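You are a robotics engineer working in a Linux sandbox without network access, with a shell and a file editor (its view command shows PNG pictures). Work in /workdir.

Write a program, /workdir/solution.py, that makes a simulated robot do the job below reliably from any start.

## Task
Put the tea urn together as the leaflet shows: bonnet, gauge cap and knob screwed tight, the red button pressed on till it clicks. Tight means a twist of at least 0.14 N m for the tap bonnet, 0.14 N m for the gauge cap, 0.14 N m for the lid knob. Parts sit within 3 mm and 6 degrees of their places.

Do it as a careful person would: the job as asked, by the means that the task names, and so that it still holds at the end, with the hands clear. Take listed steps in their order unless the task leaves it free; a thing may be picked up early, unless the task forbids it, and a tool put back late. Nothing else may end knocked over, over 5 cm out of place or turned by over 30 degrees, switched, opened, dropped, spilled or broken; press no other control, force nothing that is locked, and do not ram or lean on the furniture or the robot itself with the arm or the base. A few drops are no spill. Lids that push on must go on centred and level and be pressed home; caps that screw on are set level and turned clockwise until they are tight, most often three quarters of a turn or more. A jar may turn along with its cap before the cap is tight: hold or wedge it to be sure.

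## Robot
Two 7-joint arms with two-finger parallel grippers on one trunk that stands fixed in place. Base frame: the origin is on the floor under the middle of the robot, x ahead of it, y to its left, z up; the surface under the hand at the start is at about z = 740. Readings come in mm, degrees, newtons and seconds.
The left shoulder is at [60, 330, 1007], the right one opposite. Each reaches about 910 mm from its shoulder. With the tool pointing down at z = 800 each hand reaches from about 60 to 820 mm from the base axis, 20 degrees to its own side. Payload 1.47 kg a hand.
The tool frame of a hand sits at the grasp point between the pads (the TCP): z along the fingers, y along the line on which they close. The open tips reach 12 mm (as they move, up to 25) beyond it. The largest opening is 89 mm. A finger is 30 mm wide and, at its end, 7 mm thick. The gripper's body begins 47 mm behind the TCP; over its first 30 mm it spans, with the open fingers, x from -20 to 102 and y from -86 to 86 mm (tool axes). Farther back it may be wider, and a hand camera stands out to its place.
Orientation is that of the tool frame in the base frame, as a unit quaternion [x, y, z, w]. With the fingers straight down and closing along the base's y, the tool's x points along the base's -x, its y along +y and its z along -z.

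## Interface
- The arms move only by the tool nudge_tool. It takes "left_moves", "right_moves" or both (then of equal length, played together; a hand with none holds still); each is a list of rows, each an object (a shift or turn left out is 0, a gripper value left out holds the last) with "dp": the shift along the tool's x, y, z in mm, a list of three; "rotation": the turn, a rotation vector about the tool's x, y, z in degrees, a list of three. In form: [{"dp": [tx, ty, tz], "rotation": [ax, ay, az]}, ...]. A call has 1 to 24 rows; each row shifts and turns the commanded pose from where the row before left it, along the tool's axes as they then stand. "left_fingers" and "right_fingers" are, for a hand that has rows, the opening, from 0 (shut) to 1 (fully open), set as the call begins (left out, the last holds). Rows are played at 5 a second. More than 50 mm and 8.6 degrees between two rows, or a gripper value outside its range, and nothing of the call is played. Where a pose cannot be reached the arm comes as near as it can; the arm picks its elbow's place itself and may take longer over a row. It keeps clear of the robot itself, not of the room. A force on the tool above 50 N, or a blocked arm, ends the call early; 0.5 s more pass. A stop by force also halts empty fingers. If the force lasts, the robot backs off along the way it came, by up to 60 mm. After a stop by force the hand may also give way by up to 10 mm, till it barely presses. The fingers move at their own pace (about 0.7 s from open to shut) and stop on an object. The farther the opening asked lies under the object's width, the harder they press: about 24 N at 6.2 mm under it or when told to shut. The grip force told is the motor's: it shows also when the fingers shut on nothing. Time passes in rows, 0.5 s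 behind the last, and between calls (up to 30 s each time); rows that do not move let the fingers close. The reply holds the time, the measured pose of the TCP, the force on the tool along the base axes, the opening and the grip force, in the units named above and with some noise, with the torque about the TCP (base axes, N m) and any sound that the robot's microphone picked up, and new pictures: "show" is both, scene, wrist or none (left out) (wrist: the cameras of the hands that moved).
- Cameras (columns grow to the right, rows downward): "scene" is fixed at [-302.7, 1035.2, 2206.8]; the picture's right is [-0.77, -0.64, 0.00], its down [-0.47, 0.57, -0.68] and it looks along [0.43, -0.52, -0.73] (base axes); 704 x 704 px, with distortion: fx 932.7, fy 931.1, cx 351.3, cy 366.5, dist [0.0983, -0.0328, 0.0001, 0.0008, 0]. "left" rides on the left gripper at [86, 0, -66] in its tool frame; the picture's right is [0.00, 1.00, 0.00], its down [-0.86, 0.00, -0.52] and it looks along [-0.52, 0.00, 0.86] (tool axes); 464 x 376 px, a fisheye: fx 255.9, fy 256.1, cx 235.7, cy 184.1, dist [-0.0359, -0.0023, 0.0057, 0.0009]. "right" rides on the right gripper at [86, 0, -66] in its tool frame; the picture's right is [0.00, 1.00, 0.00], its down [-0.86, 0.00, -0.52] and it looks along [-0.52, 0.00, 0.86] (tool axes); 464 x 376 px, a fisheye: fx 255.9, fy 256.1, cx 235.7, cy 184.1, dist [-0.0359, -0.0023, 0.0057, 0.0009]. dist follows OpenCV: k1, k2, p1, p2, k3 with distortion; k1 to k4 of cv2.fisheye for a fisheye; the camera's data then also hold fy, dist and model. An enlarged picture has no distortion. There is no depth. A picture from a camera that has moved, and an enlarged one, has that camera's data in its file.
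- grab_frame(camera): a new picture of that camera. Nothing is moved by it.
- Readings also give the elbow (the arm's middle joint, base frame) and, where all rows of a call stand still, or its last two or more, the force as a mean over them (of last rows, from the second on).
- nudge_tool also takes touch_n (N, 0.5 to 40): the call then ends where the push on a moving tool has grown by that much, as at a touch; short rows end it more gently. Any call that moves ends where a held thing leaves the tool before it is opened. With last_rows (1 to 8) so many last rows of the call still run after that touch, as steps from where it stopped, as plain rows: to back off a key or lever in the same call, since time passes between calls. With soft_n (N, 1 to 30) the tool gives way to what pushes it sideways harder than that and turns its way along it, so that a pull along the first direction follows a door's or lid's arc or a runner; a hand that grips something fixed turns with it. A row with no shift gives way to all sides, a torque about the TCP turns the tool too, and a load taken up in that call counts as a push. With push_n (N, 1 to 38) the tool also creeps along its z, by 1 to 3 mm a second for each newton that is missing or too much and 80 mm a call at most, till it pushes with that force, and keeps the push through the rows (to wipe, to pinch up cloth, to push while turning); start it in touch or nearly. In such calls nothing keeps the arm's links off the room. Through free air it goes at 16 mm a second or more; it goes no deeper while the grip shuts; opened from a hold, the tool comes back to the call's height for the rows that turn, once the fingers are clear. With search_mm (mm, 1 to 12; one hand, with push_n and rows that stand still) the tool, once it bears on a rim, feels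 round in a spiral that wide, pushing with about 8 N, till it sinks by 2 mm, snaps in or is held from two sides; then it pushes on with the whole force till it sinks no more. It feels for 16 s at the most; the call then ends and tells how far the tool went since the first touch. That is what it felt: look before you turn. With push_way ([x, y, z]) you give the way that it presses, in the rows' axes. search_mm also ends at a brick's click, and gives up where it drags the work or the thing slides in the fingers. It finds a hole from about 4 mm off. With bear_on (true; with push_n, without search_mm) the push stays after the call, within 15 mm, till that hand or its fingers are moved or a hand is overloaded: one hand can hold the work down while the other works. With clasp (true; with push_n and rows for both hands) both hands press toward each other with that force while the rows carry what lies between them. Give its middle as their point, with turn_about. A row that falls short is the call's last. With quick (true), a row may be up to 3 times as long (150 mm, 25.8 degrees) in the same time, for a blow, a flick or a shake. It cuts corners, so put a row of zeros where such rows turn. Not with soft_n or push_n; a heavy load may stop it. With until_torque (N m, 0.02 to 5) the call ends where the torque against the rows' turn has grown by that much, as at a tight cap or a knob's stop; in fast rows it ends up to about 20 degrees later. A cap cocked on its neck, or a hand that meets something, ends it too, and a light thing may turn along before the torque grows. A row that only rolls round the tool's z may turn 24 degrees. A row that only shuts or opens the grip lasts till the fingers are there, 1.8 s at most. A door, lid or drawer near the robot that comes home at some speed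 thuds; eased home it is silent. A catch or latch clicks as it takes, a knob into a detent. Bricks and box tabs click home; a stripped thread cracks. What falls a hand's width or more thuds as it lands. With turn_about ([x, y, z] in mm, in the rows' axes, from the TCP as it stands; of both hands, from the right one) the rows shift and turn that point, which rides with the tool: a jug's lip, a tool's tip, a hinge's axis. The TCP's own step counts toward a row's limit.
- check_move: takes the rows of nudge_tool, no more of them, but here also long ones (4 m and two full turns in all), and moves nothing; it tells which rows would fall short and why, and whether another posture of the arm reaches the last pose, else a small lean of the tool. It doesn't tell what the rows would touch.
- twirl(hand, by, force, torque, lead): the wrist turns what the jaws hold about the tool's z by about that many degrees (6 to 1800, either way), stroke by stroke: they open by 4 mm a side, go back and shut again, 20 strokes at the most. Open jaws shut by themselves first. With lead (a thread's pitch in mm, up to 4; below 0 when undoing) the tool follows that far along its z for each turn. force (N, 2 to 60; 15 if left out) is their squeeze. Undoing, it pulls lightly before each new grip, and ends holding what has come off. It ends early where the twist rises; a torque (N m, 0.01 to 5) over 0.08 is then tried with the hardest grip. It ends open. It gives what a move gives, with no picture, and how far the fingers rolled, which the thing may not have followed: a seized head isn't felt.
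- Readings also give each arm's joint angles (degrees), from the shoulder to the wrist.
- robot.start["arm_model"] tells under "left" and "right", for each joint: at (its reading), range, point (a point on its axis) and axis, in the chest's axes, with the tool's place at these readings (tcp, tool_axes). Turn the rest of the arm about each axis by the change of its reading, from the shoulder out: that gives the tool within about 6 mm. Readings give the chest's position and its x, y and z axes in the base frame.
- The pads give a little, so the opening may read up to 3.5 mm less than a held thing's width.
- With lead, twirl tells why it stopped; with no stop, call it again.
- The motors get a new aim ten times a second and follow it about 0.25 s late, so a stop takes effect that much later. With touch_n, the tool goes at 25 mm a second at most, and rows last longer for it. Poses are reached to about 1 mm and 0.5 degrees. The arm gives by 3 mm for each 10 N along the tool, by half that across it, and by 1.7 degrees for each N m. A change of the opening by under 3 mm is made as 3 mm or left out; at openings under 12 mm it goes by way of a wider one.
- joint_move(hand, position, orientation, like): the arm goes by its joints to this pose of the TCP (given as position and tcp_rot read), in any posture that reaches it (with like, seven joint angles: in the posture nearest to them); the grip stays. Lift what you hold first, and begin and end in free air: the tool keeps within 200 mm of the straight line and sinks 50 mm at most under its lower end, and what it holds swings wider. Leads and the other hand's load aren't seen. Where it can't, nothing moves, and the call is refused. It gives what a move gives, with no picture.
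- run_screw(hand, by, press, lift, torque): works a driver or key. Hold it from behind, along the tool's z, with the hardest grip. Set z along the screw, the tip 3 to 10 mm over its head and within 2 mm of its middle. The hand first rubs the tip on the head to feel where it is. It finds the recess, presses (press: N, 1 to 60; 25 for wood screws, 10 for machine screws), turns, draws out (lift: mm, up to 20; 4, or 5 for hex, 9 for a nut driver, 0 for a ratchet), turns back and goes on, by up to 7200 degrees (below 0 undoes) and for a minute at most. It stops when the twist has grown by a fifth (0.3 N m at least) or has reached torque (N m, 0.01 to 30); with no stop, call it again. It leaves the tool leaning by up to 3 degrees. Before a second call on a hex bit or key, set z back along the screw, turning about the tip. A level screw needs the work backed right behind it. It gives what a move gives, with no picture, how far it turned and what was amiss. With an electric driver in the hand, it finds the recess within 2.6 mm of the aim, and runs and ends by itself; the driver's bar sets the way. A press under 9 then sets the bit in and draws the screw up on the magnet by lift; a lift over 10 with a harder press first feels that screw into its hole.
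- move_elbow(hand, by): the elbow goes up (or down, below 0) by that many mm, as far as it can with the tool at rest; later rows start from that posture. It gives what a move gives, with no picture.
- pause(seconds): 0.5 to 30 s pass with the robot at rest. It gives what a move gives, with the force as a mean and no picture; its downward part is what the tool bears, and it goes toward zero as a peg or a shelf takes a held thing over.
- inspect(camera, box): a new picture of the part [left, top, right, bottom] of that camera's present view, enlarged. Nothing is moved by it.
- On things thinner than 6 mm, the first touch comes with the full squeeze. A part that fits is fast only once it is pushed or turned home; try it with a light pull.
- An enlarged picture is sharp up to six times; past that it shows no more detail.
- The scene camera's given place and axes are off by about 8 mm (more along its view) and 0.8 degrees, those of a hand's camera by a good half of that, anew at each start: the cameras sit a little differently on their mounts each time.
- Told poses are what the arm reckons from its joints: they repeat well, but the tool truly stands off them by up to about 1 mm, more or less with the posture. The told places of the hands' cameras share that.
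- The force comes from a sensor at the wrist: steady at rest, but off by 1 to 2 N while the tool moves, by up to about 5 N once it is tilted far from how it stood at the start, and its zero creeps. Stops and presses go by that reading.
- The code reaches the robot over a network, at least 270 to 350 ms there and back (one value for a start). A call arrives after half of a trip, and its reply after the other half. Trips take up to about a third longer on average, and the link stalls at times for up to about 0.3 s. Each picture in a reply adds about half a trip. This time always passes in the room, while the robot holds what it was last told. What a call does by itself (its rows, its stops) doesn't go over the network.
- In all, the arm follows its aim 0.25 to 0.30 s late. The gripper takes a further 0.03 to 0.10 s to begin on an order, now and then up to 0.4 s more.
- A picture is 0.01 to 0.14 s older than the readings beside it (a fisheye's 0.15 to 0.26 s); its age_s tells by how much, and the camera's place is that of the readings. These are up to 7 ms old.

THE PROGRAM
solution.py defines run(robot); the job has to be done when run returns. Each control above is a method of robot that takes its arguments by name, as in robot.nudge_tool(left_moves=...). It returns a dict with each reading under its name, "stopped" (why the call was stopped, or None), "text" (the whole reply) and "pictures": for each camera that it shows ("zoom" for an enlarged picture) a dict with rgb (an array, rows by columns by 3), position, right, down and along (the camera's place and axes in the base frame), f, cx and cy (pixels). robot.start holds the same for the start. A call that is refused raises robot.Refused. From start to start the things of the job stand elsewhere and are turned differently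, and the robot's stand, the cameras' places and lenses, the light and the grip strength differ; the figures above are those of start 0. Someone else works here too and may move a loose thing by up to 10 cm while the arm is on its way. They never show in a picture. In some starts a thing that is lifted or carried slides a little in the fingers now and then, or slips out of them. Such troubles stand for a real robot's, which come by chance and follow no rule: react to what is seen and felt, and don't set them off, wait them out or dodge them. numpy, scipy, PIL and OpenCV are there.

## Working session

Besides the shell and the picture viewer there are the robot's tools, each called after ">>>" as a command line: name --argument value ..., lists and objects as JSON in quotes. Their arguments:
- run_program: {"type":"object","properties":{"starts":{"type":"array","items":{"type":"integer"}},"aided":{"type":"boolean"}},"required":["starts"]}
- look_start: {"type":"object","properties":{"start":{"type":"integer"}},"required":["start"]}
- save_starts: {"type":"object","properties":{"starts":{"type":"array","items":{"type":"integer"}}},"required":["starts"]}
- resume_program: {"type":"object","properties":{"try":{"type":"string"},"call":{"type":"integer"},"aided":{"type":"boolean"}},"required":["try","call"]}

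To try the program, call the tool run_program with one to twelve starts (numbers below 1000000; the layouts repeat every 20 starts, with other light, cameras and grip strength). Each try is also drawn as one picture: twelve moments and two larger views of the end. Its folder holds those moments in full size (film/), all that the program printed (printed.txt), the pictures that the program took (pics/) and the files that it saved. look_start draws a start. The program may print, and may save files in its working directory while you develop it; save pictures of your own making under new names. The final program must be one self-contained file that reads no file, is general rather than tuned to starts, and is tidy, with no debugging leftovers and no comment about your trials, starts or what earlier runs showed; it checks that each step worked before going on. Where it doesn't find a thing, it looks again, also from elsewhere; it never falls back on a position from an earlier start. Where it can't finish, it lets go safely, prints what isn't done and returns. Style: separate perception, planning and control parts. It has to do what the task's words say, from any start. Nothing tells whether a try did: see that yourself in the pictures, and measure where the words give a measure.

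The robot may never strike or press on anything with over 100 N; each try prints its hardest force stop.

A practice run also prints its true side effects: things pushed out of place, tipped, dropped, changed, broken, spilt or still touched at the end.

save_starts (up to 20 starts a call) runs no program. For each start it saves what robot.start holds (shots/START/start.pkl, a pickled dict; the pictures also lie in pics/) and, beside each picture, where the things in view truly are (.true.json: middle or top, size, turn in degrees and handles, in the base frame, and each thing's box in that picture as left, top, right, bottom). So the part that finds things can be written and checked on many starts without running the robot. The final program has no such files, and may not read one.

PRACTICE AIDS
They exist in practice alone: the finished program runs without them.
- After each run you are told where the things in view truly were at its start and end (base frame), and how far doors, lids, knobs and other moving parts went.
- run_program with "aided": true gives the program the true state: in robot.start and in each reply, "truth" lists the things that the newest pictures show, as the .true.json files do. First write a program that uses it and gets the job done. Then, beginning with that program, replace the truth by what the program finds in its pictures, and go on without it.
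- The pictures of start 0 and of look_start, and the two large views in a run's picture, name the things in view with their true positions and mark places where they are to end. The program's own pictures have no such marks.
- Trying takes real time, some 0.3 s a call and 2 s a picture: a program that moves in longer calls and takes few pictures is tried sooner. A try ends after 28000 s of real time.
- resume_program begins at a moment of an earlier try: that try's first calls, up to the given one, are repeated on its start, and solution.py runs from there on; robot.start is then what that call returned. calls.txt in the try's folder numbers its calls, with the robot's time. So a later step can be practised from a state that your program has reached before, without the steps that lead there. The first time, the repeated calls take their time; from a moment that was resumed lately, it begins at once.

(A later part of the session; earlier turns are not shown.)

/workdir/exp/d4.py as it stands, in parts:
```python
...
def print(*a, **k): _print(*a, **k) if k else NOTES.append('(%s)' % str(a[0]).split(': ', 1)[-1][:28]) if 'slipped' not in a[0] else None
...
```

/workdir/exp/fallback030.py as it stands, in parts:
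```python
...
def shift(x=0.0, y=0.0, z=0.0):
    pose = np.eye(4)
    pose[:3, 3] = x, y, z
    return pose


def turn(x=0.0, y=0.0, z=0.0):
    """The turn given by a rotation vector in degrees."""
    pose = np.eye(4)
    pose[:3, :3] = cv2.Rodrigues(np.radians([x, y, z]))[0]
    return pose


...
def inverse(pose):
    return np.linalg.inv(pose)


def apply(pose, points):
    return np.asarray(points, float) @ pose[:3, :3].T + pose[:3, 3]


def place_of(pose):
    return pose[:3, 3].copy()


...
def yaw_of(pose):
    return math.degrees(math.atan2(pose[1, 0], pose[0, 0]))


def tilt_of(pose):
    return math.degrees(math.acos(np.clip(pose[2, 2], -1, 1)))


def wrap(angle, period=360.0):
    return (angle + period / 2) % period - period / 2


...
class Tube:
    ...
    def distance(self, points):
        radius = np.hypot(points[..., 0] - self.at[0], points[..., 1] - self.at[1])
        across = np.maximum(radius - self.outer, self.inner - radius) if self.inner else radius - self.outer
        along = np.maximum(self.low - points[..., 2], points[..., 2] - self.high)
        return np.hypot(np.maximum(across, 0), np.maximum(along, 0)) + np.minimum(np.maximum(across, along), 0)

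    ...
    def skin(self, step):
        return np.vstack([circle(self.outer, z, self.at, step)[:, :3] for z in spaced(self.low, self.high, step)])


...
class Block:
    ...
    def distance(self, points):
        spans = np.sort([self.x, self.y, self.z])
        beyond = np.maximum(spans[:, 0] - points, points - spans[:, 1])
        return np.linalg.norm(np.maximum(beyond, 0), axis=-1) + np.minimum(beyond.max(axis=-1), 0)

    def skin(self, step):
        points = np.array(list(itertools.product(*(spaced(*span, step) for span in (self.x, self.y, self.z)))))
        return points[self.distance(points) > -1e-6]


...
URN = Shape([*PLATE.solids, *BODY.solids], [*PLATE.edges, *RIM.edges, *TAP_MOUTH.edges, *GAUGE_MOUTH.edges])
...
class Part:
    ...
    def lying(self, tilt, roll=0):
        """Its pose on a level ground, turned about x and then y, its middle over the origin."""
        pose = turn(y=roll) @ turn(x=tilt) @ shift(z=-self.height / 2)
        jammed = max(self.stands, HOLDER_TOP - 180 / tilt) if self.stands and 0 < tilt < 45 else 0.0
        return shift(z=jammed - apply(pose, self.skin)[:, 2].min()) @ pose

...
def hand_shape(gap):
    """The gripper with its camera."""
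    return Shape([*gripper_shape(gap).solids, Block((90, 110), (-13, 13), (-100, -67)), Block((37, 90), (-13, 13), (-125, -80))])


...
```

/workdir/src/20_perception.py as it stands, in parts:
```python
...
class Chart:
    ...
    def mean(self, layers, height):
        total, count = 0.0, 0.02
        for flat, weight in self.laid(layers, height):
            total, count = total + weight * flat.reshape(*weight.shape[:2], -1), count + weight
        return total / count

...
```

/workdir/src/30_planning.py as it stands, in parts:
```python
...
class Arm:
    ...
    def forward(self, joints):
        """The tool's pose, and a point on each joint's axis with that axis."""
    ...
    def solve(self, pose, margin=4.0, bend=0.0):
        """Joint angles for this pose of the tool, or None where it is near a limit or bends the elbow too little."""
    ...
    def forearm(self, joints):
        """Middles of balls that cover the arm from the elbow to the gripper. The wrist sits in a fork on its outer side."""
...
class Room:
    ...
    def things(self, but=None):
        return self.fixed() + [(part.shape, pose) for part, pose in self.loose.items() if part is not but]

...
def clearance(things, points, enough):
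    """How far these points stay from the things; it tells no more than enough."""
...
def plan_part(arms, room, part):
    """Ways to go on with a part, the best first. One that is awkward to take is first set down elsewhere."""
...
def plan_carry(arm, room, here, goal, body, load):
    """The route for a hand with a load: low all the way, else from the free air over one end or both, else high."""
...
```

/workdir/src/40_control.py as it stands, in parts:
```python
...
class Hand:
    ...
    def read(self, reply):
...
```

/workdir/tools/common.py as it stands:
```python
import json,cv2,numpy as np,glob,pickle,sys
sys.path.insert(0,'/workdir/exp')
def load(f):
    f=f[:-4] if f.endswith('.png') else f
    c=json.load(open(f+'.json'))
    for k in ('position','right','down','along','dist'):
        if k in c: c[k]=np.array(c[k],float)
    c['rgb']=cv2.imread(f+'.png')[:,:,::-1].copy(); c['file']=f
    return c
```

```bash
cd /workdir && cat tools/mock.py | head -120; cat tools/sub.py; cat tools/t_carry.py; sed -n '975,985p' runs/031_start24/log.txt | cut -c1-250
```

```text
"""dry run of solution.py with a kinematic fake robot and stubbed perception: mock.py START..."""
import sys,os,time; sys.path.insert(0,'/workdir/tools')
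from common import *
from scipy.spatial.transform import Rotation as Ro
def main(S):
    os.makedirs(f'/tmp/mock{S}',exist_ok=True); os.chdir(f'/tmp/mock{S}')
    for f in glob.glob('*'): os.remove(f)
    G={'__name__':'sol'}; exec(compile(open('/workdir/solution.py').read(),'/workdir/solution.py','exec'),G)
    shift,turn,Block,Ground,place_of=[G[k] for k in 'shift turn Block Ground place_of'.split()]
    T={}
    for c in ('scene','left','right'):
        for t in json.load(open(f'/workdir/shots/{S}/pics/000_{c}.true.json'))['things']: T[t['name']]=t
    urn=shift(*(np.array(T['tea urn']['centre'][:2])+[50,18]),740)
    X,Y=np.meshgrid(np.arange(100,1000,5.),np.arange(-800,800,5.)); P=np.dstack([X,Y,0*X+745])-place_of(urn)*(1,1,0)
    class Chart:
        def __init__(s,*a): pass
        def backdrop(s,things): return np.zeros((4,4)),np.zeros((4,4)),np.zeros((4,4))
        def newcomers(s,*a): return [],[]
        def unknown(s,things): return (Ground(np.minimum(Block((195,400),(58,525),(0,1e4)).distance(P),Block((-150,250),(-1000,-560),(0,1e4)).distance(P)),(100,-800),5.),Ground(-Block((-265,420),(-1200,560),(-1e4,1e4)).distance(P),(100,-800),5.))
    spare=iter([(330,-80),(330,80),(330,160)]); L={}
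    for p in G['PARTS']:
        t=T.get(p.name); L[p]=shift(*t['centre'][:2],740+p.stands)@turn(z=t['yaw']+90) if t else shift(urn[0,3]+next(spare)[1]/4,urn[1,3]+150*(-1 if p.name[:2] in('ga','li','ur','se') else 1),740+p.stands)
    G.update(Chart=Chart,find_rim=lambda *a:urn,calibrate=lambda v,u:(np.eye(4),urn,.9),find_parts=lambda c,parts,*a:{p:L[p] for p in parts},refine=lambda v,sh,pose,*a,**k:(pose,.9))
    jobs=[]; init=G['Job'].__init__
    def new(s,*a): jobs.append(s); init(s,*a)
    G['Job'].__init__=new
    cur=[None]; wo=G['Job'].work_on
    def work(s,part): cur[0]=part; R.turned=0; return wo(s,part)
    ap=G["Job"].approach
    def appr(s,part,*a): cur[0]=part; return ap(s,part,*a)
    G["Job"].approach=appr
    WID=[0]; pk=G['Job'].pick
    def pick(s,part,plan): WID[0]=plan.width; return pk(s,part,plan)
    G['Job'].pick=pick
    sd=G['Job'].set_down
    def setd(s,pose):
        p=s.grip.part; t=G['tilt_of'](pose); L[p]=shift(*pose[:2,3],740)@turn(z=G['yaw_of'](pose)) if t<45 else shift(z=740-G['apply'](pose,p.skin)[:,2].min())@pose
        TR=G['TR'][0]; c=G['apply'](L[p],(0,0,p.height/2)); T[p.name]=dict(name=p.name,centre=list(c),tilt=t,yaw=0); return sd(s,pose)
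    G['Job'].set_down=setd
    def dropped(p):
        rng=np.random.default_rng(S); L[p]=shift(*L[p][:2,3],740)@turn(z=rng.uniform(0,360))@p.lying(p.tilts[1 if p.stands else rng.integers(1,len(p.tilts))]); G['TR'][0].truth[p.name]=dict(name=p.name,centre=list(G['apply'](L[p],(0,0,p.height/2))),tilt=90,yaw=0,n=0)
    G.update(find_lying=lambda v,p,pt:(L[p],.9),MOCK_DROP=dropped)
    G['Job'].work_on=work
    class Robot:
        class Refused(Exception): pass
        def __init__(s):
            s.start=pickle.load(open(f'/workdir/shots/{S}/start.pkl','rb'))
            s.start['truth']=list(T.values()); s.r=dict(s.start); s.P={}; s.C={}; s.t=0; s.n=0; s.turned=0
            s.arms={k:G['Arm'](s.start,k) for k in ('left','right')}
            for k in ('left','right'):
                P=shift(*s.r[k+'_position']); P[:3,:3]=Ro.from_quat(s.r[k+'_tcp_rot']).as_matrix(); s.P[k]=P
                s.C[k]=np.linalg.inv(P)@G['View'](s.start['pictures'][k],s.start['pictures'][k]['position'],np.eye(4)).told
        def reply(s,**k):
            s.n+=1
            for h,P in s.P.items(): s.r[h+'_position']=P[:3,3].round(1); s.r[h+'_tcp_rot']=Ro.from_matrix(P[:3,:3]).as_quat().round(3)
            return {**s.r,'clock':s.t,**k}
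        def nudge_tool(s,**k):
            part=cur[0]; grip=jobs[0].grip; out={}
            for h in s.P:
                rows=k.get(h+'_moves',[]); assert len(rows)<=24
                if h+'_fingers' in k: s.r[h+'_finger_gap']=k[h+'_fingers']*88.8 or WID[0]; s.r[h+'_finger_force']=0 if k[h+'_fingers'] else 28
                for r in rows:
                    q=3 if k.get("quick") else 1; assert np.linalg.norm(r["dp"])<=50*q and np.linalg.norm(r["rotation"])<=8.6*q,r
                    N=s.P[h]@G['nudge']([*r['dp'],*r['rotation']]); s.t+=.2
                    if grip and s.r[h+'_finger_force']:
                        q=N@grip.held; at=np.linalg.norm((q-jobs[0].room.site(part))[:2,3])<12
                        if at and part.thread: s.turned+=np.linalg.norm(r['rotation'])
                        floor=740+(part.rest-min(part.thread,max(0,s.turned-30)*part.lead/360)-part.drop if at else part.stands if G['is_upright'](q) and part.stands else -30)
                        if at and part.oblong and q[2,3]<floor+3 and q[0,3]>jobs[0].room.site(part)[0,3]+1:
                            s.P[h]=shift(x=jobs[0].room.site(part)[0,3]+1-q[0,3])@N; return s.reply(stopped='touch',text='')
                        if q[2,3]<floor:
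                            N=shift(z=floor-q[2,3])@N
                            if 'touch_n' in k: s.P[h]=N; return s.reply(stopped='touch',text='heard: snap' if k['touch_n']>10 else '')
                    s.P[h]=N
                if rows and s.arms[h].solve(s.P[h],0.) is None: print('UNREACHABLE',h,s.P[h][:3,3],part and part.name)
                if rows: s.r[h+'_moment']=[0,0,0.3*(s.r[h+'_finger_force']>0 and bool(part and part.thread) and s.turned>30+360*part.thread/part.lead)]
            s.t+=.9; return s.reply()
        def joint_move(s,hand,position,orientation,like):
            s.P[hand]=shift(*position); s.P[hand][:3,:3]=Ro.from_quat(orientation).as_matrix(); s.t+=4; return s.reply()
        def pause(s,seconds): return s.reply()
        def pic(s,c):
            if c=='scene': return s.start['pictures'][c]
            C=s.P[c]@s.C[c]; return dict(s.start['pictures'][c],rgb=np.full((376,464,3),90,np.uint8),position=C[:3,3],right=C[:3,0],down=C[:3,1],along=C[:3,2])
        def grab_frame(s,camera): return s.reply(pictures={camera:s.pic(camera)})
        def inspect(s,camera,box): return s.reply(pictures={'zoom':s.pic(camera)})
    R=Robot(); t0=time.process_time(); G['run'](R); print('mock',S,'done %.0f s, %d calls, cpu %.0f'%(R.t,R.n,time.process_time()-t0),flush=True)
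for S in sys.argv[1:]: main(int(S))
def sub(f,a,b):
    import glob
    f=glob.glob(f'/workdir/src/{f}*')[0] if not f.startswith('/') else f
    s=open(f).read(); assert s.count(a)==1,(f,a,s.count(a)); open(f,'w').write(s.replace(a,b))
def cut(f,a,b,new):
    """replace from marker a up to (not including) marker b"""
    import glob
    f=glob.glob(f'/workdir/src/{f}*')[0] if not f.startswith('/') else f
    s=open(f).read(); assert s.count(a)==1,(f,a,s.count(a)); i=s.index(a); j=len(s) if b is None else s.index(b,i+1); open(f,'w').write(s[:i]+new+s[j:])
import re,glob,sys
n=0
for f in sorted(sum((glob.glob(a) for a in sys.argv[1:]),[])):
    for l in open(f):
        m=re.match(r'plan (.*?) (left|right)',l)
        if m: part=m[1]; pl=l.strip()
        if 'carrying' in l: c=l; H=[tuple(map(float,x.split('/'))) for x in re.findall(r"'([^']*)'",l)]; n+=1
        if l.startswith('   nearest'):
            mid=part.split()[-1] in('stem','basket','disc','spreader','ring','lid','knob')
            if not H or (not mid and (float(l.split()[1])<min(105,H[-1][1]-5) or min(h for h,r in H)>290)): print(f.split('/')[-2],pl[5:60],l.strip(),c.strip()[9:].replace("'",'').replace(',',''))
print(n)
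#699 1281s nudge r 1  p [661.    0.  838.9] yaw 120.2 f [-0.5  0.1 -0.9] m [-0.03 -0.07 -0.01] gap 88.9 0.0 
#700 1282s pause r 0 {'seconds': 0.5} p [660.9   0.5 840.6] yaw 120.2 f [-0.6  0.1 -0.7] m [-0.02 -0.1  -0.01] gap 88.9 0.0 
#701 inspect right 
   lying 0 0 24 0.67 [-0.03 -0.14 -0.43 -1.5  -1.52  0.01  0.11  0.1  -0.17 -0.01  0.12 -0.08]
   lying 90 24 80 0.91 [-0.14 -0.    1.06  1.16  0.52 -3.76 -0.11  0.15 -0.14 -0.14  0.03 -0.02]
   lying 90 -162 74 0.95 [-0.07 -0.12  1.17 -0.88 -0.28  2.91 -0.17  0.16  0.02 -0.13 -0.05  0.16]
   lying 90 114 24 0.65 [-0.2   0.7  -1.2   0.55 -1.24 -4.12 -0.02  0.08 -0.24  0.07 -0.08 -0.19]
   lying 180 0 38 0.67 [-0.39 -0.31 -0.14 -6.54  6.36 -0.04  0.04  0.07 -0.09 -0.05  0.09 -0.03]
   found red tap button [661.55  -0.08 751.8 ] tilt 91 low 0.9 sup 0.91
   TRUTH examined red tap button [662.0, 0.0, 751.0] z [737.0, 764.0] tilt 90 yaw 21.0 age 0
plan red tap button right pitch 6 -> 51 yaw 110 -> -90 risk 5 cost 26 tilt 91 ('to', array([660.  ,  -3.93, 746.02]), 34)
```

```bash
cd /workdir && cat > tools/ld.py <<'E'
"""load(run, state) -> G, arms, room"""
import glob,pickle,base64,zlib,numpy as np,cv2
def source():
    G={'__name__':'sol'}; exec(compile(''.join(open(f).read() for f in sorted(glob.glob('/workdir/src/[0-9]*.py'))),'src','exec'),G); G['log']=lambda *a:None
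    np.set_printoptions(precision=1,suppress=True,linewidth=170); return G
def load(G,path):
    st=pickle.loads(zlib.decompress(base64.b64decode(open(path).read()))); S=int(path.split('start')[1].split('/')[0])%20
    start=dict(pickle.load(open(f'/workdir/shots/{S}/start.pkl','rb')),arm_model=st['start']['arm_model'])
    arms={k:G['Arm'](start,k) for k in ('right','left')}; sh=G['shift']; by={p.name:p for p in G['PARTS']}
    room=G['Room']([(G['PLATFORM'],sh(z=740)),*[(G['ARM_BASE'],sh(*a.shoulder[:2],740)) for a in arms.values()]])
    room.urn=st['urn']; room.loose={by[k]:v for k,v in st['loose'].items()}; room.fitted=[by[k] for k in st['fitted']]; room.holder=st['holder']
    room.clutter,room.brink=(st[k] and G['Ground'](cv2.resize(st[k][0].astype(np.float32),None,fx=4,fy=4),st[k][1],st[k][2]/4) for k in ('clutter','brink'))
    return arms,room
E
cat > /tmp/a1.py <<'E'
import sys; sys.path.insert(0,'/workdir/tools')
from ld import *
G=source(); globals().update({k:v for k,v in G.items() if k!='__name__'})
arms,room=load(G,'/workdir/runs/031_start24/state_587_surveyed.b64')
p=TAP_BUTTON; pose=shift(661.55,-.08,741)@turn(z=-162)@p.lying(90); room.loose[p]=pose
for pl in plan_part(arms,room,p):
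    print(pl.side,'pitch %.0f -> %.0f' % (180 - tilt_of(pl.grasp), 180 - tilt_of(pl.release)), 'yaw %.0f -> %.0f' % (wrap(yaw_of(pl.grasp) + 180), wrap(yaw_of(pl.release) + 180)),pl.risk,pl.cost,place_of(pl.release),pl.release[:3,2])
    arm=arms[pl.side]; ld_=apply(inverse(pl.in_part),p.skin); body=np.vstack([hand_shape(22).skin(20),ld_]); del room.loose[p]
    here,goal=shift(z=60)@pl.grasp,shift(z=60)@pl.release
    r=plan_carry(arm,room,here,goal,body,ld_.mean(0)); print([place_of(x) for x,_ in r[1]])
    q=arm.solve(r[0][-1])
    for t,q2 in r[1]:
        for j in np.linspace(q,q2,13):
            T=arm.forward(j)[0]; F=arm.forearm(j); d=URN.distance(apply(inverse(room.urn),F))
            print(place_of(T),'yaw %.0f pitch %.0f'%(wrap(yaw_of(T)+180),180-tilt_of(T)),j,'fore %.0f'%d.min(),d.argmin(),F[d.argmin()],'body %.0f'%clearance(room.things(),apply(T,body),99),'clut %.0f'%room.clutter.distance(F[F[:,2]<1100]).min(initial=999))
        q=q2
    room.loose[p]=pose
E
python3 /tmp/a1.py
```

```text
right pitch 5 -> 61 yaw -72 -> -90 7.459217326436647 30.510727804029568 [660.  -10.9 767.1] [ 0.   0.9 -0.5]
[array([646.3,   7.9, 830.9]), array([660. , -10.9, 827.1])]
[659.5   6.1 829.3] yaw -72 pitch 5 [ 27.8  52.1   0.   62.3   5.4  64.8 -82.5] fore 101 17 [ 594.   -39.6 1075.1] body 60 clut 120
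[658.3   6.1 829.3] yaw -72 pitch 6 [ 27.6  52.    0.   62.6   6.3  64.9 -83. ] fore 102 17 [ 594.6  -41.5 1075.1] body 60 clut 120
[657.1   6.2 829.2] yaw -72 pitch 6 [ 27.4  51.9   0.   62.8   7.1  65.  -83.5] fore 102 17 [ 595.1  -43.4 1075.2] body 60 clut 120
[655.9   6.3 829.2] yaw -72 pitch 7 [ 27.2  51.7   0.   63.    7.9  65.  -84. ] fore 103 17 [ 595.7  -45.2 1075.2] body 60 clut 120
[654.8   6.4 829.3] yaw -72 pitch 8 [ 27.   51.6   0.   63.3   8.7  65.1 -84.5] fore 104 17 [ 596.2  -47.1 1075.2] body 59 clut 120
[653.6   6.6 829.3] yaw -72 pitch 9 [ 26.9  51.5   0.   63.5   9.6  65.2 -85. ] fore 104 17 [ 596.7  -49.  1075.3] body 58 clut 120
[652.5   6.7 829.4] yaw -72 pitch 9 [ 26.7  51.4   0.   63.7  10.4  65.3 -85.5] fore 105 17 [ 597.3  -50.8 1075.3] body 58 clut 120
[651.4   6.9 829.6] yaw -72 pitch 10 [ 26.5  51.2   0.   64.   11.2  65.3 -85.9] fore 106 17 [ 597.8  -52.7 1075.3] body 57 clut 120
[650.3   7.  829.8] yaw -72 pitch 11 [ 26.3  51.1   0.   64.2  12.   65.4 -86.4] fore 106 17 [ 598.3  -54.6 1075.3] body 56 clut 120
[649.3   7.2 830. ] yaw -73 pitch 12 [ 26.1  51.    0.   64.4  12.8  65.5 -86.9] fore 107 17 [ 598.8  -56.4 1075.4] body 55 clut 120
[648.3   7.5 830.3] yaw -73 pitch 12 [ 26.   50.9   0.   64.7  13.7  65.6 -87.4] fore 108 17 [ 599.3  -58.3 1075.4] body 55 clut 120
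[647.2   7.7 830.6] yaw -73 pitch 13 [ 25.8  50.7   0.   64.9  14.5  65.6 -87.9] fore 109 17 [ 599.8  -60.2 1075.4] body 54 clut 120
[646.3   7.9 830.9] yaw -73 pitch 14 [ 25.6  50.6   0.   65.1  15.3  65.7 -88.4] fore 109 17 [ 600.2  -62.1 1075.4] body 53 clut 120
[646.3   7.9 830.9] yaw -73 pitch 14 [ 25.6  50.6   0.   65.1  15.3  65.7 -88.4] fore 109 17 [ 600.2  -62.1 1075.4] body 53 clut 120
[641.    9.4 826.5] yaw -73 pitch 18 [ 24.6  50.3   0.   66.9  20.3  65.3 -91.6] fore 109 17 [ 602.9  -73.2 1068.4] body 50 clut 120
[636.9  10.8 823.2] yaw -74 pitch 23 [ 23.5  50.1   0.   68.6  25.4  65.  -94.7] fore 110 17 [ 605.1  -84.5 1061.3] body 47 clut 120
[633.9  12.  821. ] yaw -75 pitch 27 [ 22.5  49.8   0.   70.4  30.4  64.6 -97.9] fore 111 17 [ 607.   -95.8 1054.3] body 46 clut 120
[632.1  12.8 819.7] yaw -76 pitch 32 [  21.4   49.5    0.    72.1   35.4   64.3 -101.1] fore 114 17 [ 608.4 -107.3 1047.3] body 45 clut 120
[631.6  13.1 819.3] yaw -78 pitch 36 [  20.4   49.3    0.    73.9   40.5   63.9 -104.3] fore 117 10 [ 532.5 -176.6 1072.9] body 44 clut 120
[632.3  12.7 819.5] yaw -79 pitch 40 [  19.4   49.     0.    75.6   45.5   63.5 -107.4] fore 116 10 [ 530.9 -185.  1066.4] body 45 clut 120
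[634.3  11.5 820.2] yaw -81 pitch 44 [  18.3   48.8    0.    77.4   50.5   63.2 -110.6] fore 117 10 [ 528.9 -193.2 1060.2] body 47 clut 120
[637.4   9.3 821.4] yaw -82 pitch 47 [  17.3   48.5    0.    79.1   55.6   62.8 -113.8] fore 118 10 [ 526.7 -201.2 1054.2] body 49 clut 120
[641.7   6.1 822.8] yaw -84 pitch 51 [  16.2   48.2    0.    80.8   60.6   62.5 -116.9] fore 119 10 [ 524.2 -209.  1048.5] body 53 clut 120
[646.9   1.7 824.3] yaw -86 pitch 54 [  15.2   48.     0.    82.6   65.6   62.1 -120.1] fore 122 10 [ 521.4 -216.5 1043. ] body 57 clut 120
[653.1  -3.9 825.8] yaw -88 pitch 58 [  14.1   47.7    0.    84.3   70.7   61.7 -123.3] fore 125 10 [ 518.5 -223.9 1037.8] body 62 clut 120
[659.9 -11.  827.1] yaw -90 pitch 61 [  13.1   47.5    0.    86.1   75.7   61.4 -126.4] fore 128 10 [ 515.4 -231.  1032.8] body 68 clut 120
left pitch 5 -> 61 yaw -72 -> 120 8.479575821648393 37.154705596747775 [654.5   9.5 767.1] [ 0.4 -0.8 -0.5]
[array([624.7, -49.9, 966.2]), array([622.5, -82.5, 840.3]), array([647.4, -53.8, 951.1]), array([654.5,   9.5, 846.6])]
[659.4   6.2 849. ] yaw -72 pitch 5 [ 29.5  55.5   0.   52.1  -3.5  76.1 138.4] fore 121 17 [ 596.3   16.9 1099.3] body 60 clut 120
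[656.9   1.8 857.3] yaw -76 pitch 4 [ 29.3  54.9   0.   51.8  -1.5  76.8 133.9] fore 129 17 [ 596.7   19.3 1108. ] body 60 clut 120
[654.2  -2.7 865.9] yaw -80 pitch 3 [ 29.1  54.3   0.   51.5   0.5  77.4 129.4] fore 137 17 [ 597.    21.7 1116.7] body 57 clut 120
[651.6  -7.3 874.7] yaw -83 pitch 4 [ 28.9  53.7   0.   51.3   2.4  78.1 124.8] fore 145 17 [ 597.2   24.2 1125.3] body 55 clut 120
[648.8 -12.  883.8] yaw -87 pitch 5 [ 28.7  53.    0.   51.    4.4  78.8 120.3] fore 154 17 [ 597.3   26.8 1134. ] body 49 clut 120
[646.1 -16.7 893.1] yaw -91 pitch 7 [ 28.5  52.4   0.   50.7   6.4  79.5 115.7] fore 162 17 [ 597.2   29.4 1142.7] body 46 clut 999
[643.2 -21.4 902.8] yaw -95 pitch 9 [ 28.3  51.8   0.   50.4   8.4  80.1 111.2] fore 170 17 [ 597.    32.1 1151.3] body 44 clut 999
[640.3 -26.2 912.7] yaw -99 pitch 10 [ 28.1  51.2   0.   50.2  10.3  80.8 106.6] fore 178 17 [ 596.7   34.9 1159.9] body 40 clut 999
[637.3 -31.  922.8] yaw -103 pitch 12 [ 27.8  50.5   0.   49.9  12.3  81.5 102.1] fore 186 23 [ 664.1    6.2 1132.9] body 37 clut 999
[634.3 -35.8 933.3] yaw -107 pitch 14 [27.6 49.9  0.  49.6 14.3 82.2 97.5] fore 193 23 [ 663.4    8.4 1141.7] body 35 clut 999
[631.2 -40.5 944. ] yaw -112 pitch 16 [27.4 49.3  0.  49.3 16.3 82.8 93. ] fore 199 23 [ 662.5   10.5 1150.5] body 33 clut 999
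[628.  -45.2 955. ] yaw -116 pitch 18 [27.2 48.7  0.  49.1 18.2 83.5 88.4] fore 206 23 [ 661.4   12.7 1159.3] body 33 clut 999
[624.7 -49.9 966.2] yaw -121 pitch 20 [27.  48.   0.  48.8 20.2 84.2 83.9] fore 212 23 [ 660.3   14.9 1168.1] body 36 clut 999
[624.7 -49.9 966.2] yaw -121 pitch 20 [27.  48.   0.  48.8 20.2 84.2 83.9] fore 212 23 [ 660.3   14.9 1168.1] body 36 clut 999
[623.3 -58.2 956.1] yaw -127 pitch 23 [26.9 47.9  0.  51.3 23.1 81.7 76.9] fore 201 13 [ 591.2  117.3 1169.3] body 32 clut 999
[622.2 -65.6 946.1] yaw -133 pitch 25 [26.8 47.8  0.  53.9 25.9 79.2 69.9] fore 187 13 [ 590.3  117.7 1154.1] body 33 clut 999
[621.3 -72.2 936.3] yaw -139 pitch 28 [26.7 47.7  0.  56.4 28.8 76.8 62.9] fore 174 13 [ 588.6  118.4 1139. ] body 36 clut 999
[620.7 -77.7 926.5] yaw -145 pitch 30 [26.6 47.5  0.  59.  31.7 74.3 56. ] fore 161 13 [ 586.2  119.2 1124.1] body 38 clut 999
[620.4 -82.3 916.6] yaw -151 pitch 33 [26.5 47.4  0.  61.5 34.6 71.8 49. ] fore 148 14 [ 608.5  107.6 1099.7] body 36 clut 73
[620.3 -85.9 906.7] yaw -156 pitch 35 [26.4 47.3  0.  64.  37.4 69.3 42. ] fore 135 14 [ 604.4  109.1 1084. ] body 37 clut 77
[620.5 -88.3 896.5] yaw -161 pitch 37 [26.2 47.1  0.  66.6 40.3 66.8 35. ] fore 122 14 [ 599.5  110.8 1068.6] body 39 clut 72
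[620.8 -89.6 886. ] yaw -165 pitch 39 [26.1 47.   0.  69.1 43.2 64.4 28. ] fore 111 14 [ 594.   112.7 1053.6] body 42 clut 68
[621.3 -89.7 875.2] yaw -169 pitch 40 [26.  46.9  0.  71.6 46.  61.9 21. ] fore 100 16 [ 587.9   90.3 1058.9] body 40 clut 40
[621.8 -88.5 864. ] yaw -172 pitch 42 [25.9 46.7  0.  74.2 48.9 59.4 14. ] fore 89 16 [ 582.9   93.  1045. ] body 39 clut 34
[622.2 -86.1 852.3] yaw -175 pitch 43 [25.8 46.6  0.  76.7 51.8 56.9  7. ] fore 79 16 [ 577.3   95.9 1031.4] body 42 clut 28
[622.4 -82.4 840.2] yaw -177 pitch 44 [25.7 46.5  0.  79.3 54.7 54.5  0.1] fore 71 16 [ 571.1   99.1 1018.2] body 40 clut 28
[622.4 -82.4 840.2] yaw -177 pitch 44 [25.7 46.5  0.  79.3 54.7 54.5  0.1] fore 71 16 [ 571.1   99.1 1018.2] body 40 clut 28
[625.  -81.7 850.1] yaw -179 pitch 45 [25.5 45.1  0.  80.5 56.5 53.7 -5.2] fore 73 16 [ 568.2  101.9 1024.1] body 41 clut 30
[627.6 -80.8 860. ] yaw 179 pitch 46 [ 25.3  43.8   0.   81.7  58.4  53.  -10.5] fore 76 16 [ 565.1  104.8 1029.9] body 38 clut 30
[630.1 -79.5 869.7] yaw 177 pitch 48 [ 25.1  42.5   0.   82.9  60.3  52.3 -15.8] fore 79 16 [ 561.9  107.8 1035.7] body 36 clut 33
[632.4 -77.9 879.4] yaw 175 pitch 49 [ 24.9  41.1   0.   84.2  62.2  51.5 -21.1] fore 80 14 [ 550.1  130.9 1018.5] body 34 clut 36
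[634.7 -75.9 888.9] yaw 174 pitch 50 [ 24.7  39.8   0.   85.4  64.1  50.8 -26.4] fore 82 14 [ 546.   133.  1023.7] body 33 clut 40
[636.9 -73.7 898.3] yaw 172 pitch 51 [ 24.5  38.5   0.   86.6  65.9  50.1 -31.7] fore 84 14 [ 541.8  135.2 1028.8] body 33 clut 43
[639.  -71.1 907.5] yaw 171 pitch 53 [ 24.3  37.2   0.   87.9  67.8  49.3 -36.9] fore 86 14 [ 537.4  137.3 1033.8] body 32 clut 47
[640.9 -68.3 916.6] yaw 170 pitch 54 [ 24.1  35.8   0.   89.1  69.7  48.6 -42.2] fore 88 14 [ 533.   139.4 1038.8] body 33 clut 52
[642.8 -65.1 925.5] yaw 169 pitch 55 [ 23.9  34.5   0.   90.3  71.6  47.9 -47.5] fore 91 14 [ 528.5  141.5 1043.8] body 33 clut 56
[644.5 -61.6 934.2] yaw 167 pitch 56 [ 23.7  33.2   0.   91.6  73.5  47.1 -52.8] fore 94 14 [ 523.9  143.5 1048.6] body 34 clut 60
[646.  -57.9 942.8] yaw 166 pitch 57 [ 23.5  31.8   0.   92.8  75.3  46.4 -58.1] fore 97 14 [ 519.2  145.6 1053.4] body 34 clut 62
[647.4 -53.8 951.1] yaw 164 pitch 58 [ 23.3  30.5   0.   94.   77.2  45.7 -63.4] fore 100 14 [ 514.5  147.6 1058.1] body 33 clut 64
[647.4 -53.8 951.1] yaw 164 pitch 58 [ 23.3  30.5   0.   94.   77.2  45.7 -63.4] fore 100 14 [ 514.5  147.6 1058.1] body 33 clut 64
[649.3 -50.7 943.9] yaw 163 pitch 59 [ 23.2  30.8   0.   95.   80.   44.8 -69.4] fore 94 14 [ 511.   147.3 1050.6] body 29 clut 67
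[651.1 -47.2 936.5] yaw 162 pitch 60 [ 23.1  31.    0.   95.9  82.8  43.9 -75.4] fore 88 14 [ 507.5  146.9 1043.3] body 27 clut 68
[652.7 -43.3 928.8] yaw 160 pitch 60 [ 23.   31.3   0.   96.9  85.5  43.  -81.3] fore 83 14 [ 503.9  146.5 1036.2] body 27 clut 72
[654.2 -38.9 920.7] yaw 158 pitch 61 [ 22.9  31.6   0.   97.8  88.3  42.1 -87.3] fore 78 14 [ 500.3  146.2 1029.2] body 28 clut 74
[655.4 -34.1 912.4] yaw 155 pitch 61 [ 22.8  31.8   0.   98.7  91.1  41.2 -93.3] fore 74 14 [ 496.6  145.8 1022.5] body 31 clut 77
[656.4 -28.9 903.7] yaw 152 pitch 62 [ 22.7  32.1   0.   99.7  93.8  40.4 -99.3] fore 70 14 [ 492.9  145.4 1015.9] body 36 clut 81
[657.  -23.3 894.8] yaw 148 pitch 62 [  22.5   32.4    0.   100.6   96.6   39.5 -105.3] fore 67 14 [ 489.1  145.1 1009.6] body 39 clut 85
[657.3 -17.4 885.7] yaw 143 pitch 62 [  22.4   32.6    0.   101.6   99.3   38.6 -111.3] fore 65 14 [ 485.3  144.7 1003.3] body 41 clut 88
[657.3 -11.1 876.2] yaw 138 pitch 62 [  22.3   32.9    0.   102.5  102.1   37.7 -117.3] fore 63 14 [481.6 144.4 997.3] body 41 clut 92
[656.8  -4.6 866.6] yaw 132 pitch 62 [  22.2   33.1    0.   103.5  104.9   36.8 -123.3] fore 62 14 [477.8 144.  991.4] body 40 clut 97
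[655.9   2.3 856.7] yaw 126 pitch 61 [  22.1   33.4    0.   104.4  107.6   35.9 -129.3] fore 61 14 [474.1 143.7 985.7] body 39 clut 103
[654.5   9.5 846.6] yaw 120 pitch 61 [  22.    33.7    0.   105.3  110.4   35.  -135.3] fore 60 14 [470.3 143.5 980.2] body 38 clut 108
left pitch 45 -> 11 yaw 108 -> -120 14.228132037613715 38.60877030288537 [666.8  11.8 769.5] [-0.1 -0.2 -1. ]
[array([657.3, -29.3, 833.8]), array([666.8,  11.8, 849.1])]
[659.3   6.7 871.1] yaw 108 pitch 45 [  21.8   33.4    0.    97.5   66.4   36.4 -101.8] fore 98 16 [ 528.5  153.  1040.5] body 53 clut 61
[659.7   2.3 868.8] yaw 114 pitch 45 [ 21.9  34.4   0.   96.2  64.8  37.4 -96.1] fore 97 16 [ 532.9  150.9 1039.2] body 53 clut 57
[660.   -1.8 866.4] yaw 120 pitch 44 [ 22.   35.3   0.   94.9  63.2  38.3 -90.4] fore 96 16 [ 537.2  148.8 1038. ] body 54 clut 53
[660.1  -5.7 863.8] yaw 125 pitch 43 [ 22.1  36.2   0.   93.6  61.7  39.3 -84.6] fore 96 16 [ 541.4  146.7 1036.6] body 55 clut 51
[660.1  -9.4 861. ] yaw 130 pitch 43 [ 22.2  37.2   0.   92.3  60.1  40.2 -78.9] fore 95 16 [ 545.6  144.6 1035.3] body 57 clut 46
[660.  -12.8 858.1] yaw 135 pitch 42 [ 22.3  38.1   0.   91.   58.5  41.2 -73.1] fore 95 16 [ 549.7  142.6 1033.9] body 57 clut 42
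[659.8 -15.9 855. ] yaw 139 pitch 41 [ 22.4  39.    0.   89.7  57.   42.1 -67.4] fore 95 16 [ 553.7  140.5 1032.5] body 57 clut 40
[659.5 -18.8 851.8] yaw 143 pitch 41 [ 22.5  40.    0.   88.4  55.4  43.1 -61.7] fore 95 16 [ 557.7  138.4 1031.1] body 57 clut 39
[659.2 -21.4 848.4] yaw 147 pitch 40 [ 22.6  40.9   0.   87.1  53.9  44.  -55.9] fore 94 17 [ 568.9  113.  1049.7] body 56 clut 34
[658.8 -23.8 844.9] yaw 150 pitch 39 [ 22.7  41.8   0.   85.8  52.3  45.  -50.2] fore 93 17 [ 572.   110.5 1047.9] body 56 clut 31
[658.3 -25.9 841.3] yaw 154 pitch 38 [ 22.8  42.7   0.   84.5  50.7  45.9 -44.4] fore 92 17 [ 575.   107.9 1046.1] body 57 clut 27
[657.7 -27.7 837.6] yaw 157 pitch 38 [ 22.9  43.7   0.   83.2  49.2  46.9 -38.7] fore 92 17 [ 578.   105.4 1044.2] body 59 clut 24
[657.2 -29.3 833.8] yaw 160 pitch 37 [ 23.   44.6   0.   81.9  47.6  47.9 -33. ] fore 91 17 [ 580.8  102.9 1042.2] body 61 clut 22
[657.2 -29.3 833.8] yaw 160 pitch 37 [ 23.   44.6   0.   81.9  47.6  47.9 -33. ] fore 91 17 [ 580.8  102.9 1042.2] body 61 clut 22
[656.6 -30.7 835.5] yaw 165 pitch 35 [ 23.1  45.3   0.   79.9  44.6  49.8 -23.5] fore 94 17 [ 584.8   99.8 1046.6] body 64 clut 16
[656.2 -31.2 836.9] yaw 169 pitch 34 [ 23.2  46.    0.   77.9  41.6  51.7 -14.1] fore 98 17 [ 588.6   96.7 1051. ] body 66 clut 13
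[655.9 -30.8 838.1] yaw 175 pitch 32 [23.3 46.6  0.  75.9 38.6 53.6 -4.6] fore 101 17 [ 592.1   93.8 1055.4] body 66 clut 12
[655.8 -29.4 839.2] yaw -180 pitch 30 [23.4 47.3  0.  73.9 35.6 55.5  4.8] fore 105 17 [ 595.5   90.9 1059.8] body 67 clut 16
[656.  -27.1 840.1] yaw -174 pitch 28 [23.5 48.   0.  71.9 32.5 57.4 14.2] fore 109 17 [ 598.8   88.1 1064.2] body 69 clut 20
[656.4 -23.9 841. ] yaw -167 pitch 26 [23.6 48.7  0.  69.9 29.5 59.3 23.7] fore 113 17 [ 601.8   85.4 1068.7] body 69 clut 27
[657.2 -19.9 841.9] yaw -160 pitch 23 [23.7 49.4  0.  67.9 26.5 61.2 33.1] fore 117 17 [ 604.6   82.7 1073.1] body 69 clut 47
[658.4 -15.  842.9] yaw -153 pitch 21 [23.8 50.   0.  65.9 23.5 63.1 42.5] fore 121 17 [ 607.2   80.2 1077.6] body 71 clut 51
[659.9  -9.4 844.1] yaw -145 pitch 19 [23.9 50.7  0.  63.9 20.5 65.  52. ] fore 125 17 [ 609.7   77.8 1082. ] body 74 clut 49
[661.8  -3.  845.4] yaw -137 pitch 16 [24.  51.4  0.  61.9 17.5 66.9 61.4] fore 129 17 [ 612.    75.4 1086.5] body 73 clut 45
[664.1   4.1 847.1] yaw -128 pitch 13 [24.1 52.1  0.  60.  14.5 68.8 70.8] fore 133 17 [ 614.1   73.2 1091. ] body 72 clut 42
[666.7  11.8 849.1] yaw -120 pitch 11 [24.2 52.7  0.  58.  11.5 70.8 80.3] fore 136 17 [ 616.    71.  1095.4] body 73 clut 38
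```

```bash
cd /workdir && ls runs/031_start24/film; ls shots/4/pics; cat > /tmp/a2.py <<'E'
import sys; sys.path.insert(0,'/workdir/tools')
from ld import *
G=source(); globals().update({k:v for k,v in G.items() if k!='__name__'})
arms,room=load(G,'/workdir/runs/031_start24/state_587_surveyed.b64')
X,Y=np.meshgrid(np.arange(100,950,2.),np.arange(-760,720,2.),indexing='ij'); P=np.dstack([X,Y,0*X+745]).reshape(-1,3)
d=room.clutter.distance(P).reshape(X.shape); im=np.dstack([np.clip(d*2+100,0,255)]*3).astype(np.uint8); im[d<0]=(0,0,255)
u=URN.distance(apply(inverse(room.urn),P)).reshape(X.shape); im[u<0]=(255,0,0)
cv2.imwrite('/workdir/view/a.png',im[::-1,::-1])
E
python3 /tmp/a2.py
```

```text
00_0s.png
01_46s.png
02_87s.png
03_171s.png
04_268s.png
05_386s.png
06_618s.png
07_816s.png
08_1005s.png
09_1249s.png
10_1461s.png
11_1835s.png
000_left.json
000_left.png
000_left.true.json
000_right.json
000_right.png
000_right.true.json
000_scene.json
000_scene.png
000_scene.true.json
```

View /workdir/shots/4/pics/000_scene.png

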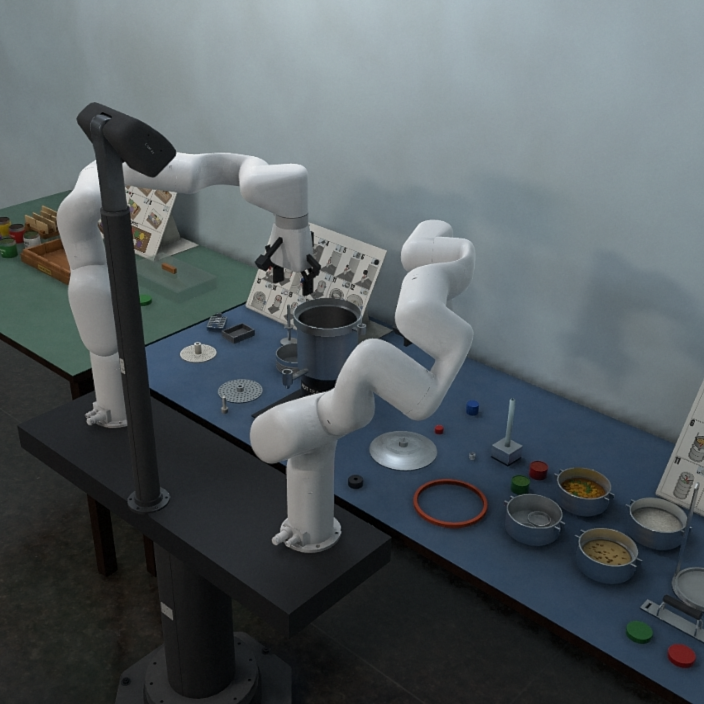

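View /workdir/view/a.png

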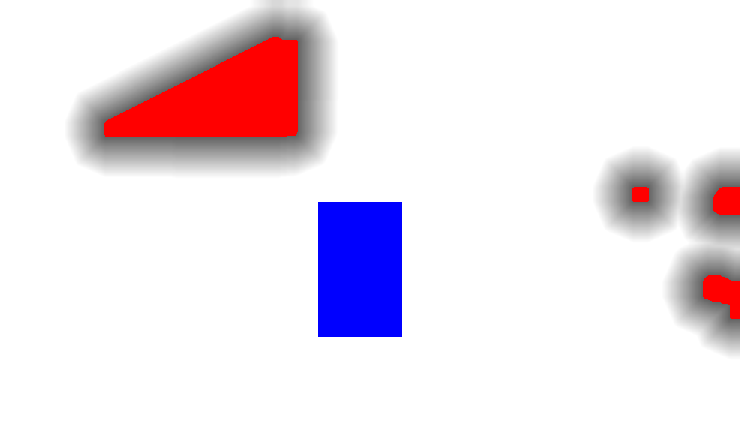

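```bash
cd /workdir && sed -n '1085,1099p' runs/031_start24/log.txt | cut -c1-250; grep -n "^plan\|found" runs/031_start24/log.txt | tail -12 | cut -c1-200
```

```text
#793 1434s nudge l 1  p [662.7   1.1 839.4] yaw -120.1 f [-0.1  0.  -0.8] m [-0.02  0.    0.04] gap 88.9 0.1 
#794 1436s pause l 0 {'seconds': 0.5} p [662.8   0.5 840. ] yaw -120.1 f [-0.2  0.2  0.3] m [-0.06 -0.02  0.02] gap 88.9 0.1 
#795 inspect left 
   lying 0 0 10 0.58 [-0.32 -0.24  2.31 -0.43  3.19 -0.02  0.15  0.04  0.12  0.03  0.18 -0.07]
   lying 90 18 70 0.92 [ 0.73  0.31  0.55  0.67  0.21  2.24  0.23  0.    0.08 -0.17  0.06 -0.09]
   lying 90 -162 89 0.96 [-0.32 -0.5   0.68 -1.23 -0.41  1.53  0.33 -0.03 -0.04 -0.09  0.26  0.09]
   lying 90 108 18 0.61 [-0.46 -0.01 -0.63 -0.3   1.03  4.79 -0.09  0.01  0.02  0.02 -0.07 -0.01]
   lying 180 0 14 0.56 [-0.45 -0.21 -0.33 -4.4   8.7   0.04  0.18  0.1   0.08 -0.09  0.09  0.01]
   found red tap button [663.22   0.75 751.42] tilt 91 low 0.5 sup 0.96
   TRUTH examined red tap button [663.0, 1.0, 751.0] z [737.0, 764.0] tilt 90 yaw 21.0 age 0
plan red tap button left pitch 4 -> 61 yaw -70 -> 120 risk 7 cost 36 tilt 91 ('to', array([658.04,   3.4 , 746.02]), 34)
#796 1444s nudge l 1  p [662.3   0.6 867.8] yaw -120.1 f [-0.4 -0.2  0.2] m [ 0.   -0.07  0.02] gap 88.9 0.2 
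#797 1446s nudge l 1  p [662.5  -0.1 898. ] yaw -120.1 f [-0.1  0.5  1. ] m [-0.09  0.    0.02] gap 88.9 0.0 
#798 1447s nudge l 1  p [661.8   0.5 925.1] yaw -120.1 f [ 0.3  0.  -1.3] m [-0.02  0.07  0.03] gap 88.9 0.0 
#799 1448s pause l 0 {'seconds': 0.5} p [662.2   0.2 926.6] yaw -120.1 f [-0.2  0.2  0.2] m [-0.07 -0.03  0.03] gap 88.9 0.0 
733:plan red tap button right pitch 10 -> 10 yaw -180 -> -10 risk 3 cost 11 tilt 0 final
865:   found red tap button [ 369.79 -307.08  756.61] tilt 72 low 4.3 sup 0.54
882:   found red tap button [ 476.8  -138.93  751.13] tilt 93 low 0.1 sup 0.93
884:plan red tap button right pitch 35 -> 35 yaw 109 -> 109 risk 8 cost 19 tilt 93 ('to', array([662.29,  -6.6 , 751.43]), 93)
983:   found red tap button [661.55  -0.08 751.8 ] tilt 91 low 0.9 sup 0.91
985:plan red tap button right pitch 6 -> 51 yaw 110 -> -90 risk 5 cost 26 tilt 91 ('to', array([660.  ,  -3.93, 746.02]), 34)
1093:   found red tap button [663.22   0.75 751.42] tilt 91 low 0.5 sup 0.96
1095:plan red tap button left pitch 4 -> 61 yaw -70 -> 120 risk 7 cost 36 tilt 91 ('to', array([658.04,   3.4 , 746.02]), 34)
1333:   found red tap button [ 369.76 -306.31  756.15] tilt 73 low 3.8 sup 0.54
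1413:   found red tap button [ 433.1  -288.67  751.98] tilt 74 low -0.3 sup 0.46
1495:   found red tap button [546.23 570.42 751.39] tilt 106 low -0.9 sup 0.51
1574:   found red tap button [194.04 -15.77 752.31] tilt 74 low -0.0 sup 0.45
```

```bash
cd /workdir && cat > /tmp/a1.py <<'E'
import sys; sys.path.insert(0,'/workdir/tools')
from ld import *
G=source(); globals().update({k:v for k,v in G.items() if k!='__name__'})
arms,room=load(G,'/workdir/runs/031_start24/state_587_surveyed.b64')
p=TAP_BUTTON
for (x,y,yaw,side,want,stop) in (663.22,.75,-160.5,'left',(4,61),(627.7,-64.3,837.7)),(661.55,-.08,-159,'right',(6,51),(650.2,5.3,829.3)):
  pose=shift(x,y,740.5)@turn(z=yaw)@p.lying(91); room.loose[p]=pose
  for pl in plan_part(arms,room,p):
    print(pl.side,'pitch %.0f -> %.0f' % (180 - tilt_of(pl.grasp), 180 - tilt_of(pl.release)), 'yaw %.0f -> %.0f' % (wrap(yaw_of(pl.grasp) + 180), wrap(yaw_of(pl.release) + 180)),pl.risk,pl.cost,place_of(pl.release),pl.release[:3,2])
    if pl.side!=side or abs(180 - tilt_of(pl.release)-want[1])>2: continue
    arm=arms[pl.side]; ld_=apply(inverse(pl.in_part),p.skin); body=np.vstack([hand_shape(22).skin(20),ld_]); del room.loose[p]
    here,goal=shift(z=60)@pl.grasp,shift(z=60)@pl.release
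    r=plan_carry(arm,room,here,goal,body,ld_.mean(0)); print([place_of(x) for x,_ in r[1]])
    q=arm.solve(r[0][-1])
    for t,q2 in r[1][:2]:
        for j in np.linspace(q,q2,9):
            T=arm.forward(j)[0]; F=arm.forearm(j); d=URN.distance(apply(inverse(room.urn),F)); c=room.clutter.distance(F)+1000*(F[:,2]>1100)
            print(place_of(T),'yaw %.0f pitch %.0f'%(wrap(yaw_of(T)+180),180-tilt_of(T)),j,'fore %.0f'%d.min(),F[d.argmin()],'clut %.0f'%c.min(),F[c.argmin()])
        q=q2
    room.loose[p]=pose
E
python3 /tmp/a1.py
```

```text
right pitch 4 -> 61 yaw -70 -> -90 6.483084172485065 29.60429024741037 [660.  -14.5 766.8] [ 0.   0.9 -0.5]
left pitch 4 -> 61 yaw -70 -> 120 7.532227176500897 36.092221272473324 [652.7  12.6 766.8] [ 0.4 -0.8 -0.5]
[array([622.5, -79.2, 833.9]), array([647.9, -47.8, 951. ]), array([652.7,  12.6, 851.4])]
[661.6   5.1 831.7] yaw -70 pitch 4 [ 29.2  56.1   0.   54.1  -2.8  72.9 139.6] fore 106 [ 597.4   19.8 1081.5] clut 70 [ 629.1   74.4 1084.4]
[649.7 -11.  825.8] yaw -84 pitch 5 [ 28.8  55.    0.   57.1   4.1  70.6 123.1] fore 101 [ 596.5   25.8 1076. ] clut 68 [ 625.4   81.9 1071.8]
[639.5 -26.3 822.6] yaw -97 pitch 10 [ 28.4  53.8   0.   60.1  11.   68.4 106.5] fore 97 [ 595.3   32.  1070.4] clut 71 [ 620.4   89.  1059.4]
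[631.3 -40.2 821.6] yaw -110 pitch 16 [27.9 52.7  0.  63.2 17.9 66.1 90. ] fore 92 [ 593.7   38.6 1064.8] clut 74 [ 614.3   95.8 1047.3]
[625.3 -52.5 822.5] yaw -123 pitch 22 [27.5 51.6  0.  66.2 24.8 63.9 73.4] fore 88 [ 591.6   45.4 1059.2] clut 77 [ 607.1  102.1 1035.8]
[621.5 -62.8 824.6] yaw -137 pitch 28 [27.  50.5  0.  69.2 31.7 61.6 56.9] fore 84 [ 589.1   52.4 1053.6] clut 66 [ 671.    59.7 1077.1]
[619.8 -70.9 827.5] yaw -151 pitch 33 [26.6 49.4  0.  72.3 38.6 59.4 40.3] fore 80 [ 586.2   59.7 1047.9] clut 51 [ 667.9   76.  1067. ]
[620.2 -76.4 830.8] yaw -163 pitch 38 [26.1 48.3  0.  75.3 45.4 57.2 23.8] fore 76 [ 582.8   67.3 1042.2] clut 38 [ 663.2   92.5 1056.3]
[622.5 -79.2 833.8] yaw -172 pitch 42 [25.7 47.2  0.  78.3 52.3 54.9  7.2] fore 72 [ 574.2   98.7 1016.2] clut 27 [ 656.9  109.  1045.1]
[622.5 -79.2 833.8] yaw -172 pitch 42 [25.7 47.2  0.  78.3 52.3 54.9  7.2] fore 72 [ 574.2   98.7 1016.2] clut 27 [ 656.9  109.  1045.1]
[626.4 -78.4 849.8] yaw -177 pitch 44 [25.3 45.   0.  80.5 55.6 53.7 -2. ] fore 75 [ 569.1  103.6 1025.3] clut 28 [ 651.2  119.4 1053.4]
[630.2 -76.8 865.5] yaw 179 pitch 47 [ 25.   42.9   0.   82.6  58.9  52.4 -11.2] fore 79 [ 563.7  108.5 1034.2] clut 30 [ 644.9  129.7 1061.3]
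[633.8 -74.2 880.8] yaw 176 pitch 49 [ 24.7  40.7   0.   84.7  62.2  51.2 -20.4] fore 83 [ 549.4  133.6 1020.1] clut 37 [ 638.   140.  1068.8]
[637.3 -70.6 895.8] yaw 174 pitch 51 [ 24.3  38.5   0.   86.8  65.4  50.  -29.6] fore 85 [ 542.1  137.2 1028. ] clut 43 [ 630.4  150.2 1075.8]
[640.4 -66.2 910.4] yaw 171 pitch 53 [ 24.   36.3   0.   88.9  68.7  48.7 -38.8] fore 88 [ 534.6  140.7 1035.6] clut 49 [ 622.3  160.3 1082.4]
[643.3 -60.9 924.5] yaw 169 pitch 55 [ 23.6  34.1   0.   91.1  72.   47.5 -48. ] fore 92 [ 526.8  144.2 1043.2] clut 57 [ 617.2  141.9 1068.4]
[645.8 -54.8 938. ] yaw 167 pitch 57 [ 23.3  31.9   0.   93.2  75.3  46.3 -57.2] fore 96 [ 518.8  147.6 1050.5] clut 62 [ 614.5  122.3 1055.8]
[647.9 -47.8 951. ] yaw 164 pitch 59 [ 23.   29.8   0.   95.3  78.6  45.1 -66.4] fore 101 [ 510.6  150.9 1057.7] clut 66 [ 607.5  131.2 1063. ]
right pitch 14 -> 71 yaw -70 -> -90 4.688512005228786 36.726240043223235 [660.  -14.9 777.7] [ 0.   0.9 -0.3]
right pitch 4 -> 61 yaw -69 -> -90 6.9063964819813375 30.027602556906647 [660.  -14.5 766.8] [ 0.   0.9 -0.5]
left pitch 4 -> 61 yaw -69 -> 120 7.7195301789564095 36.27952427492884 [652.7  12.6 766.8] [ 0.4 -0.8 -0.5]
right pitch 14 -> 71 yaw -69 -> -90 4.7106558917868 36.748383929781255 [660.  -14.9 777.7] [ 0.   0.9 -0.3]
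```

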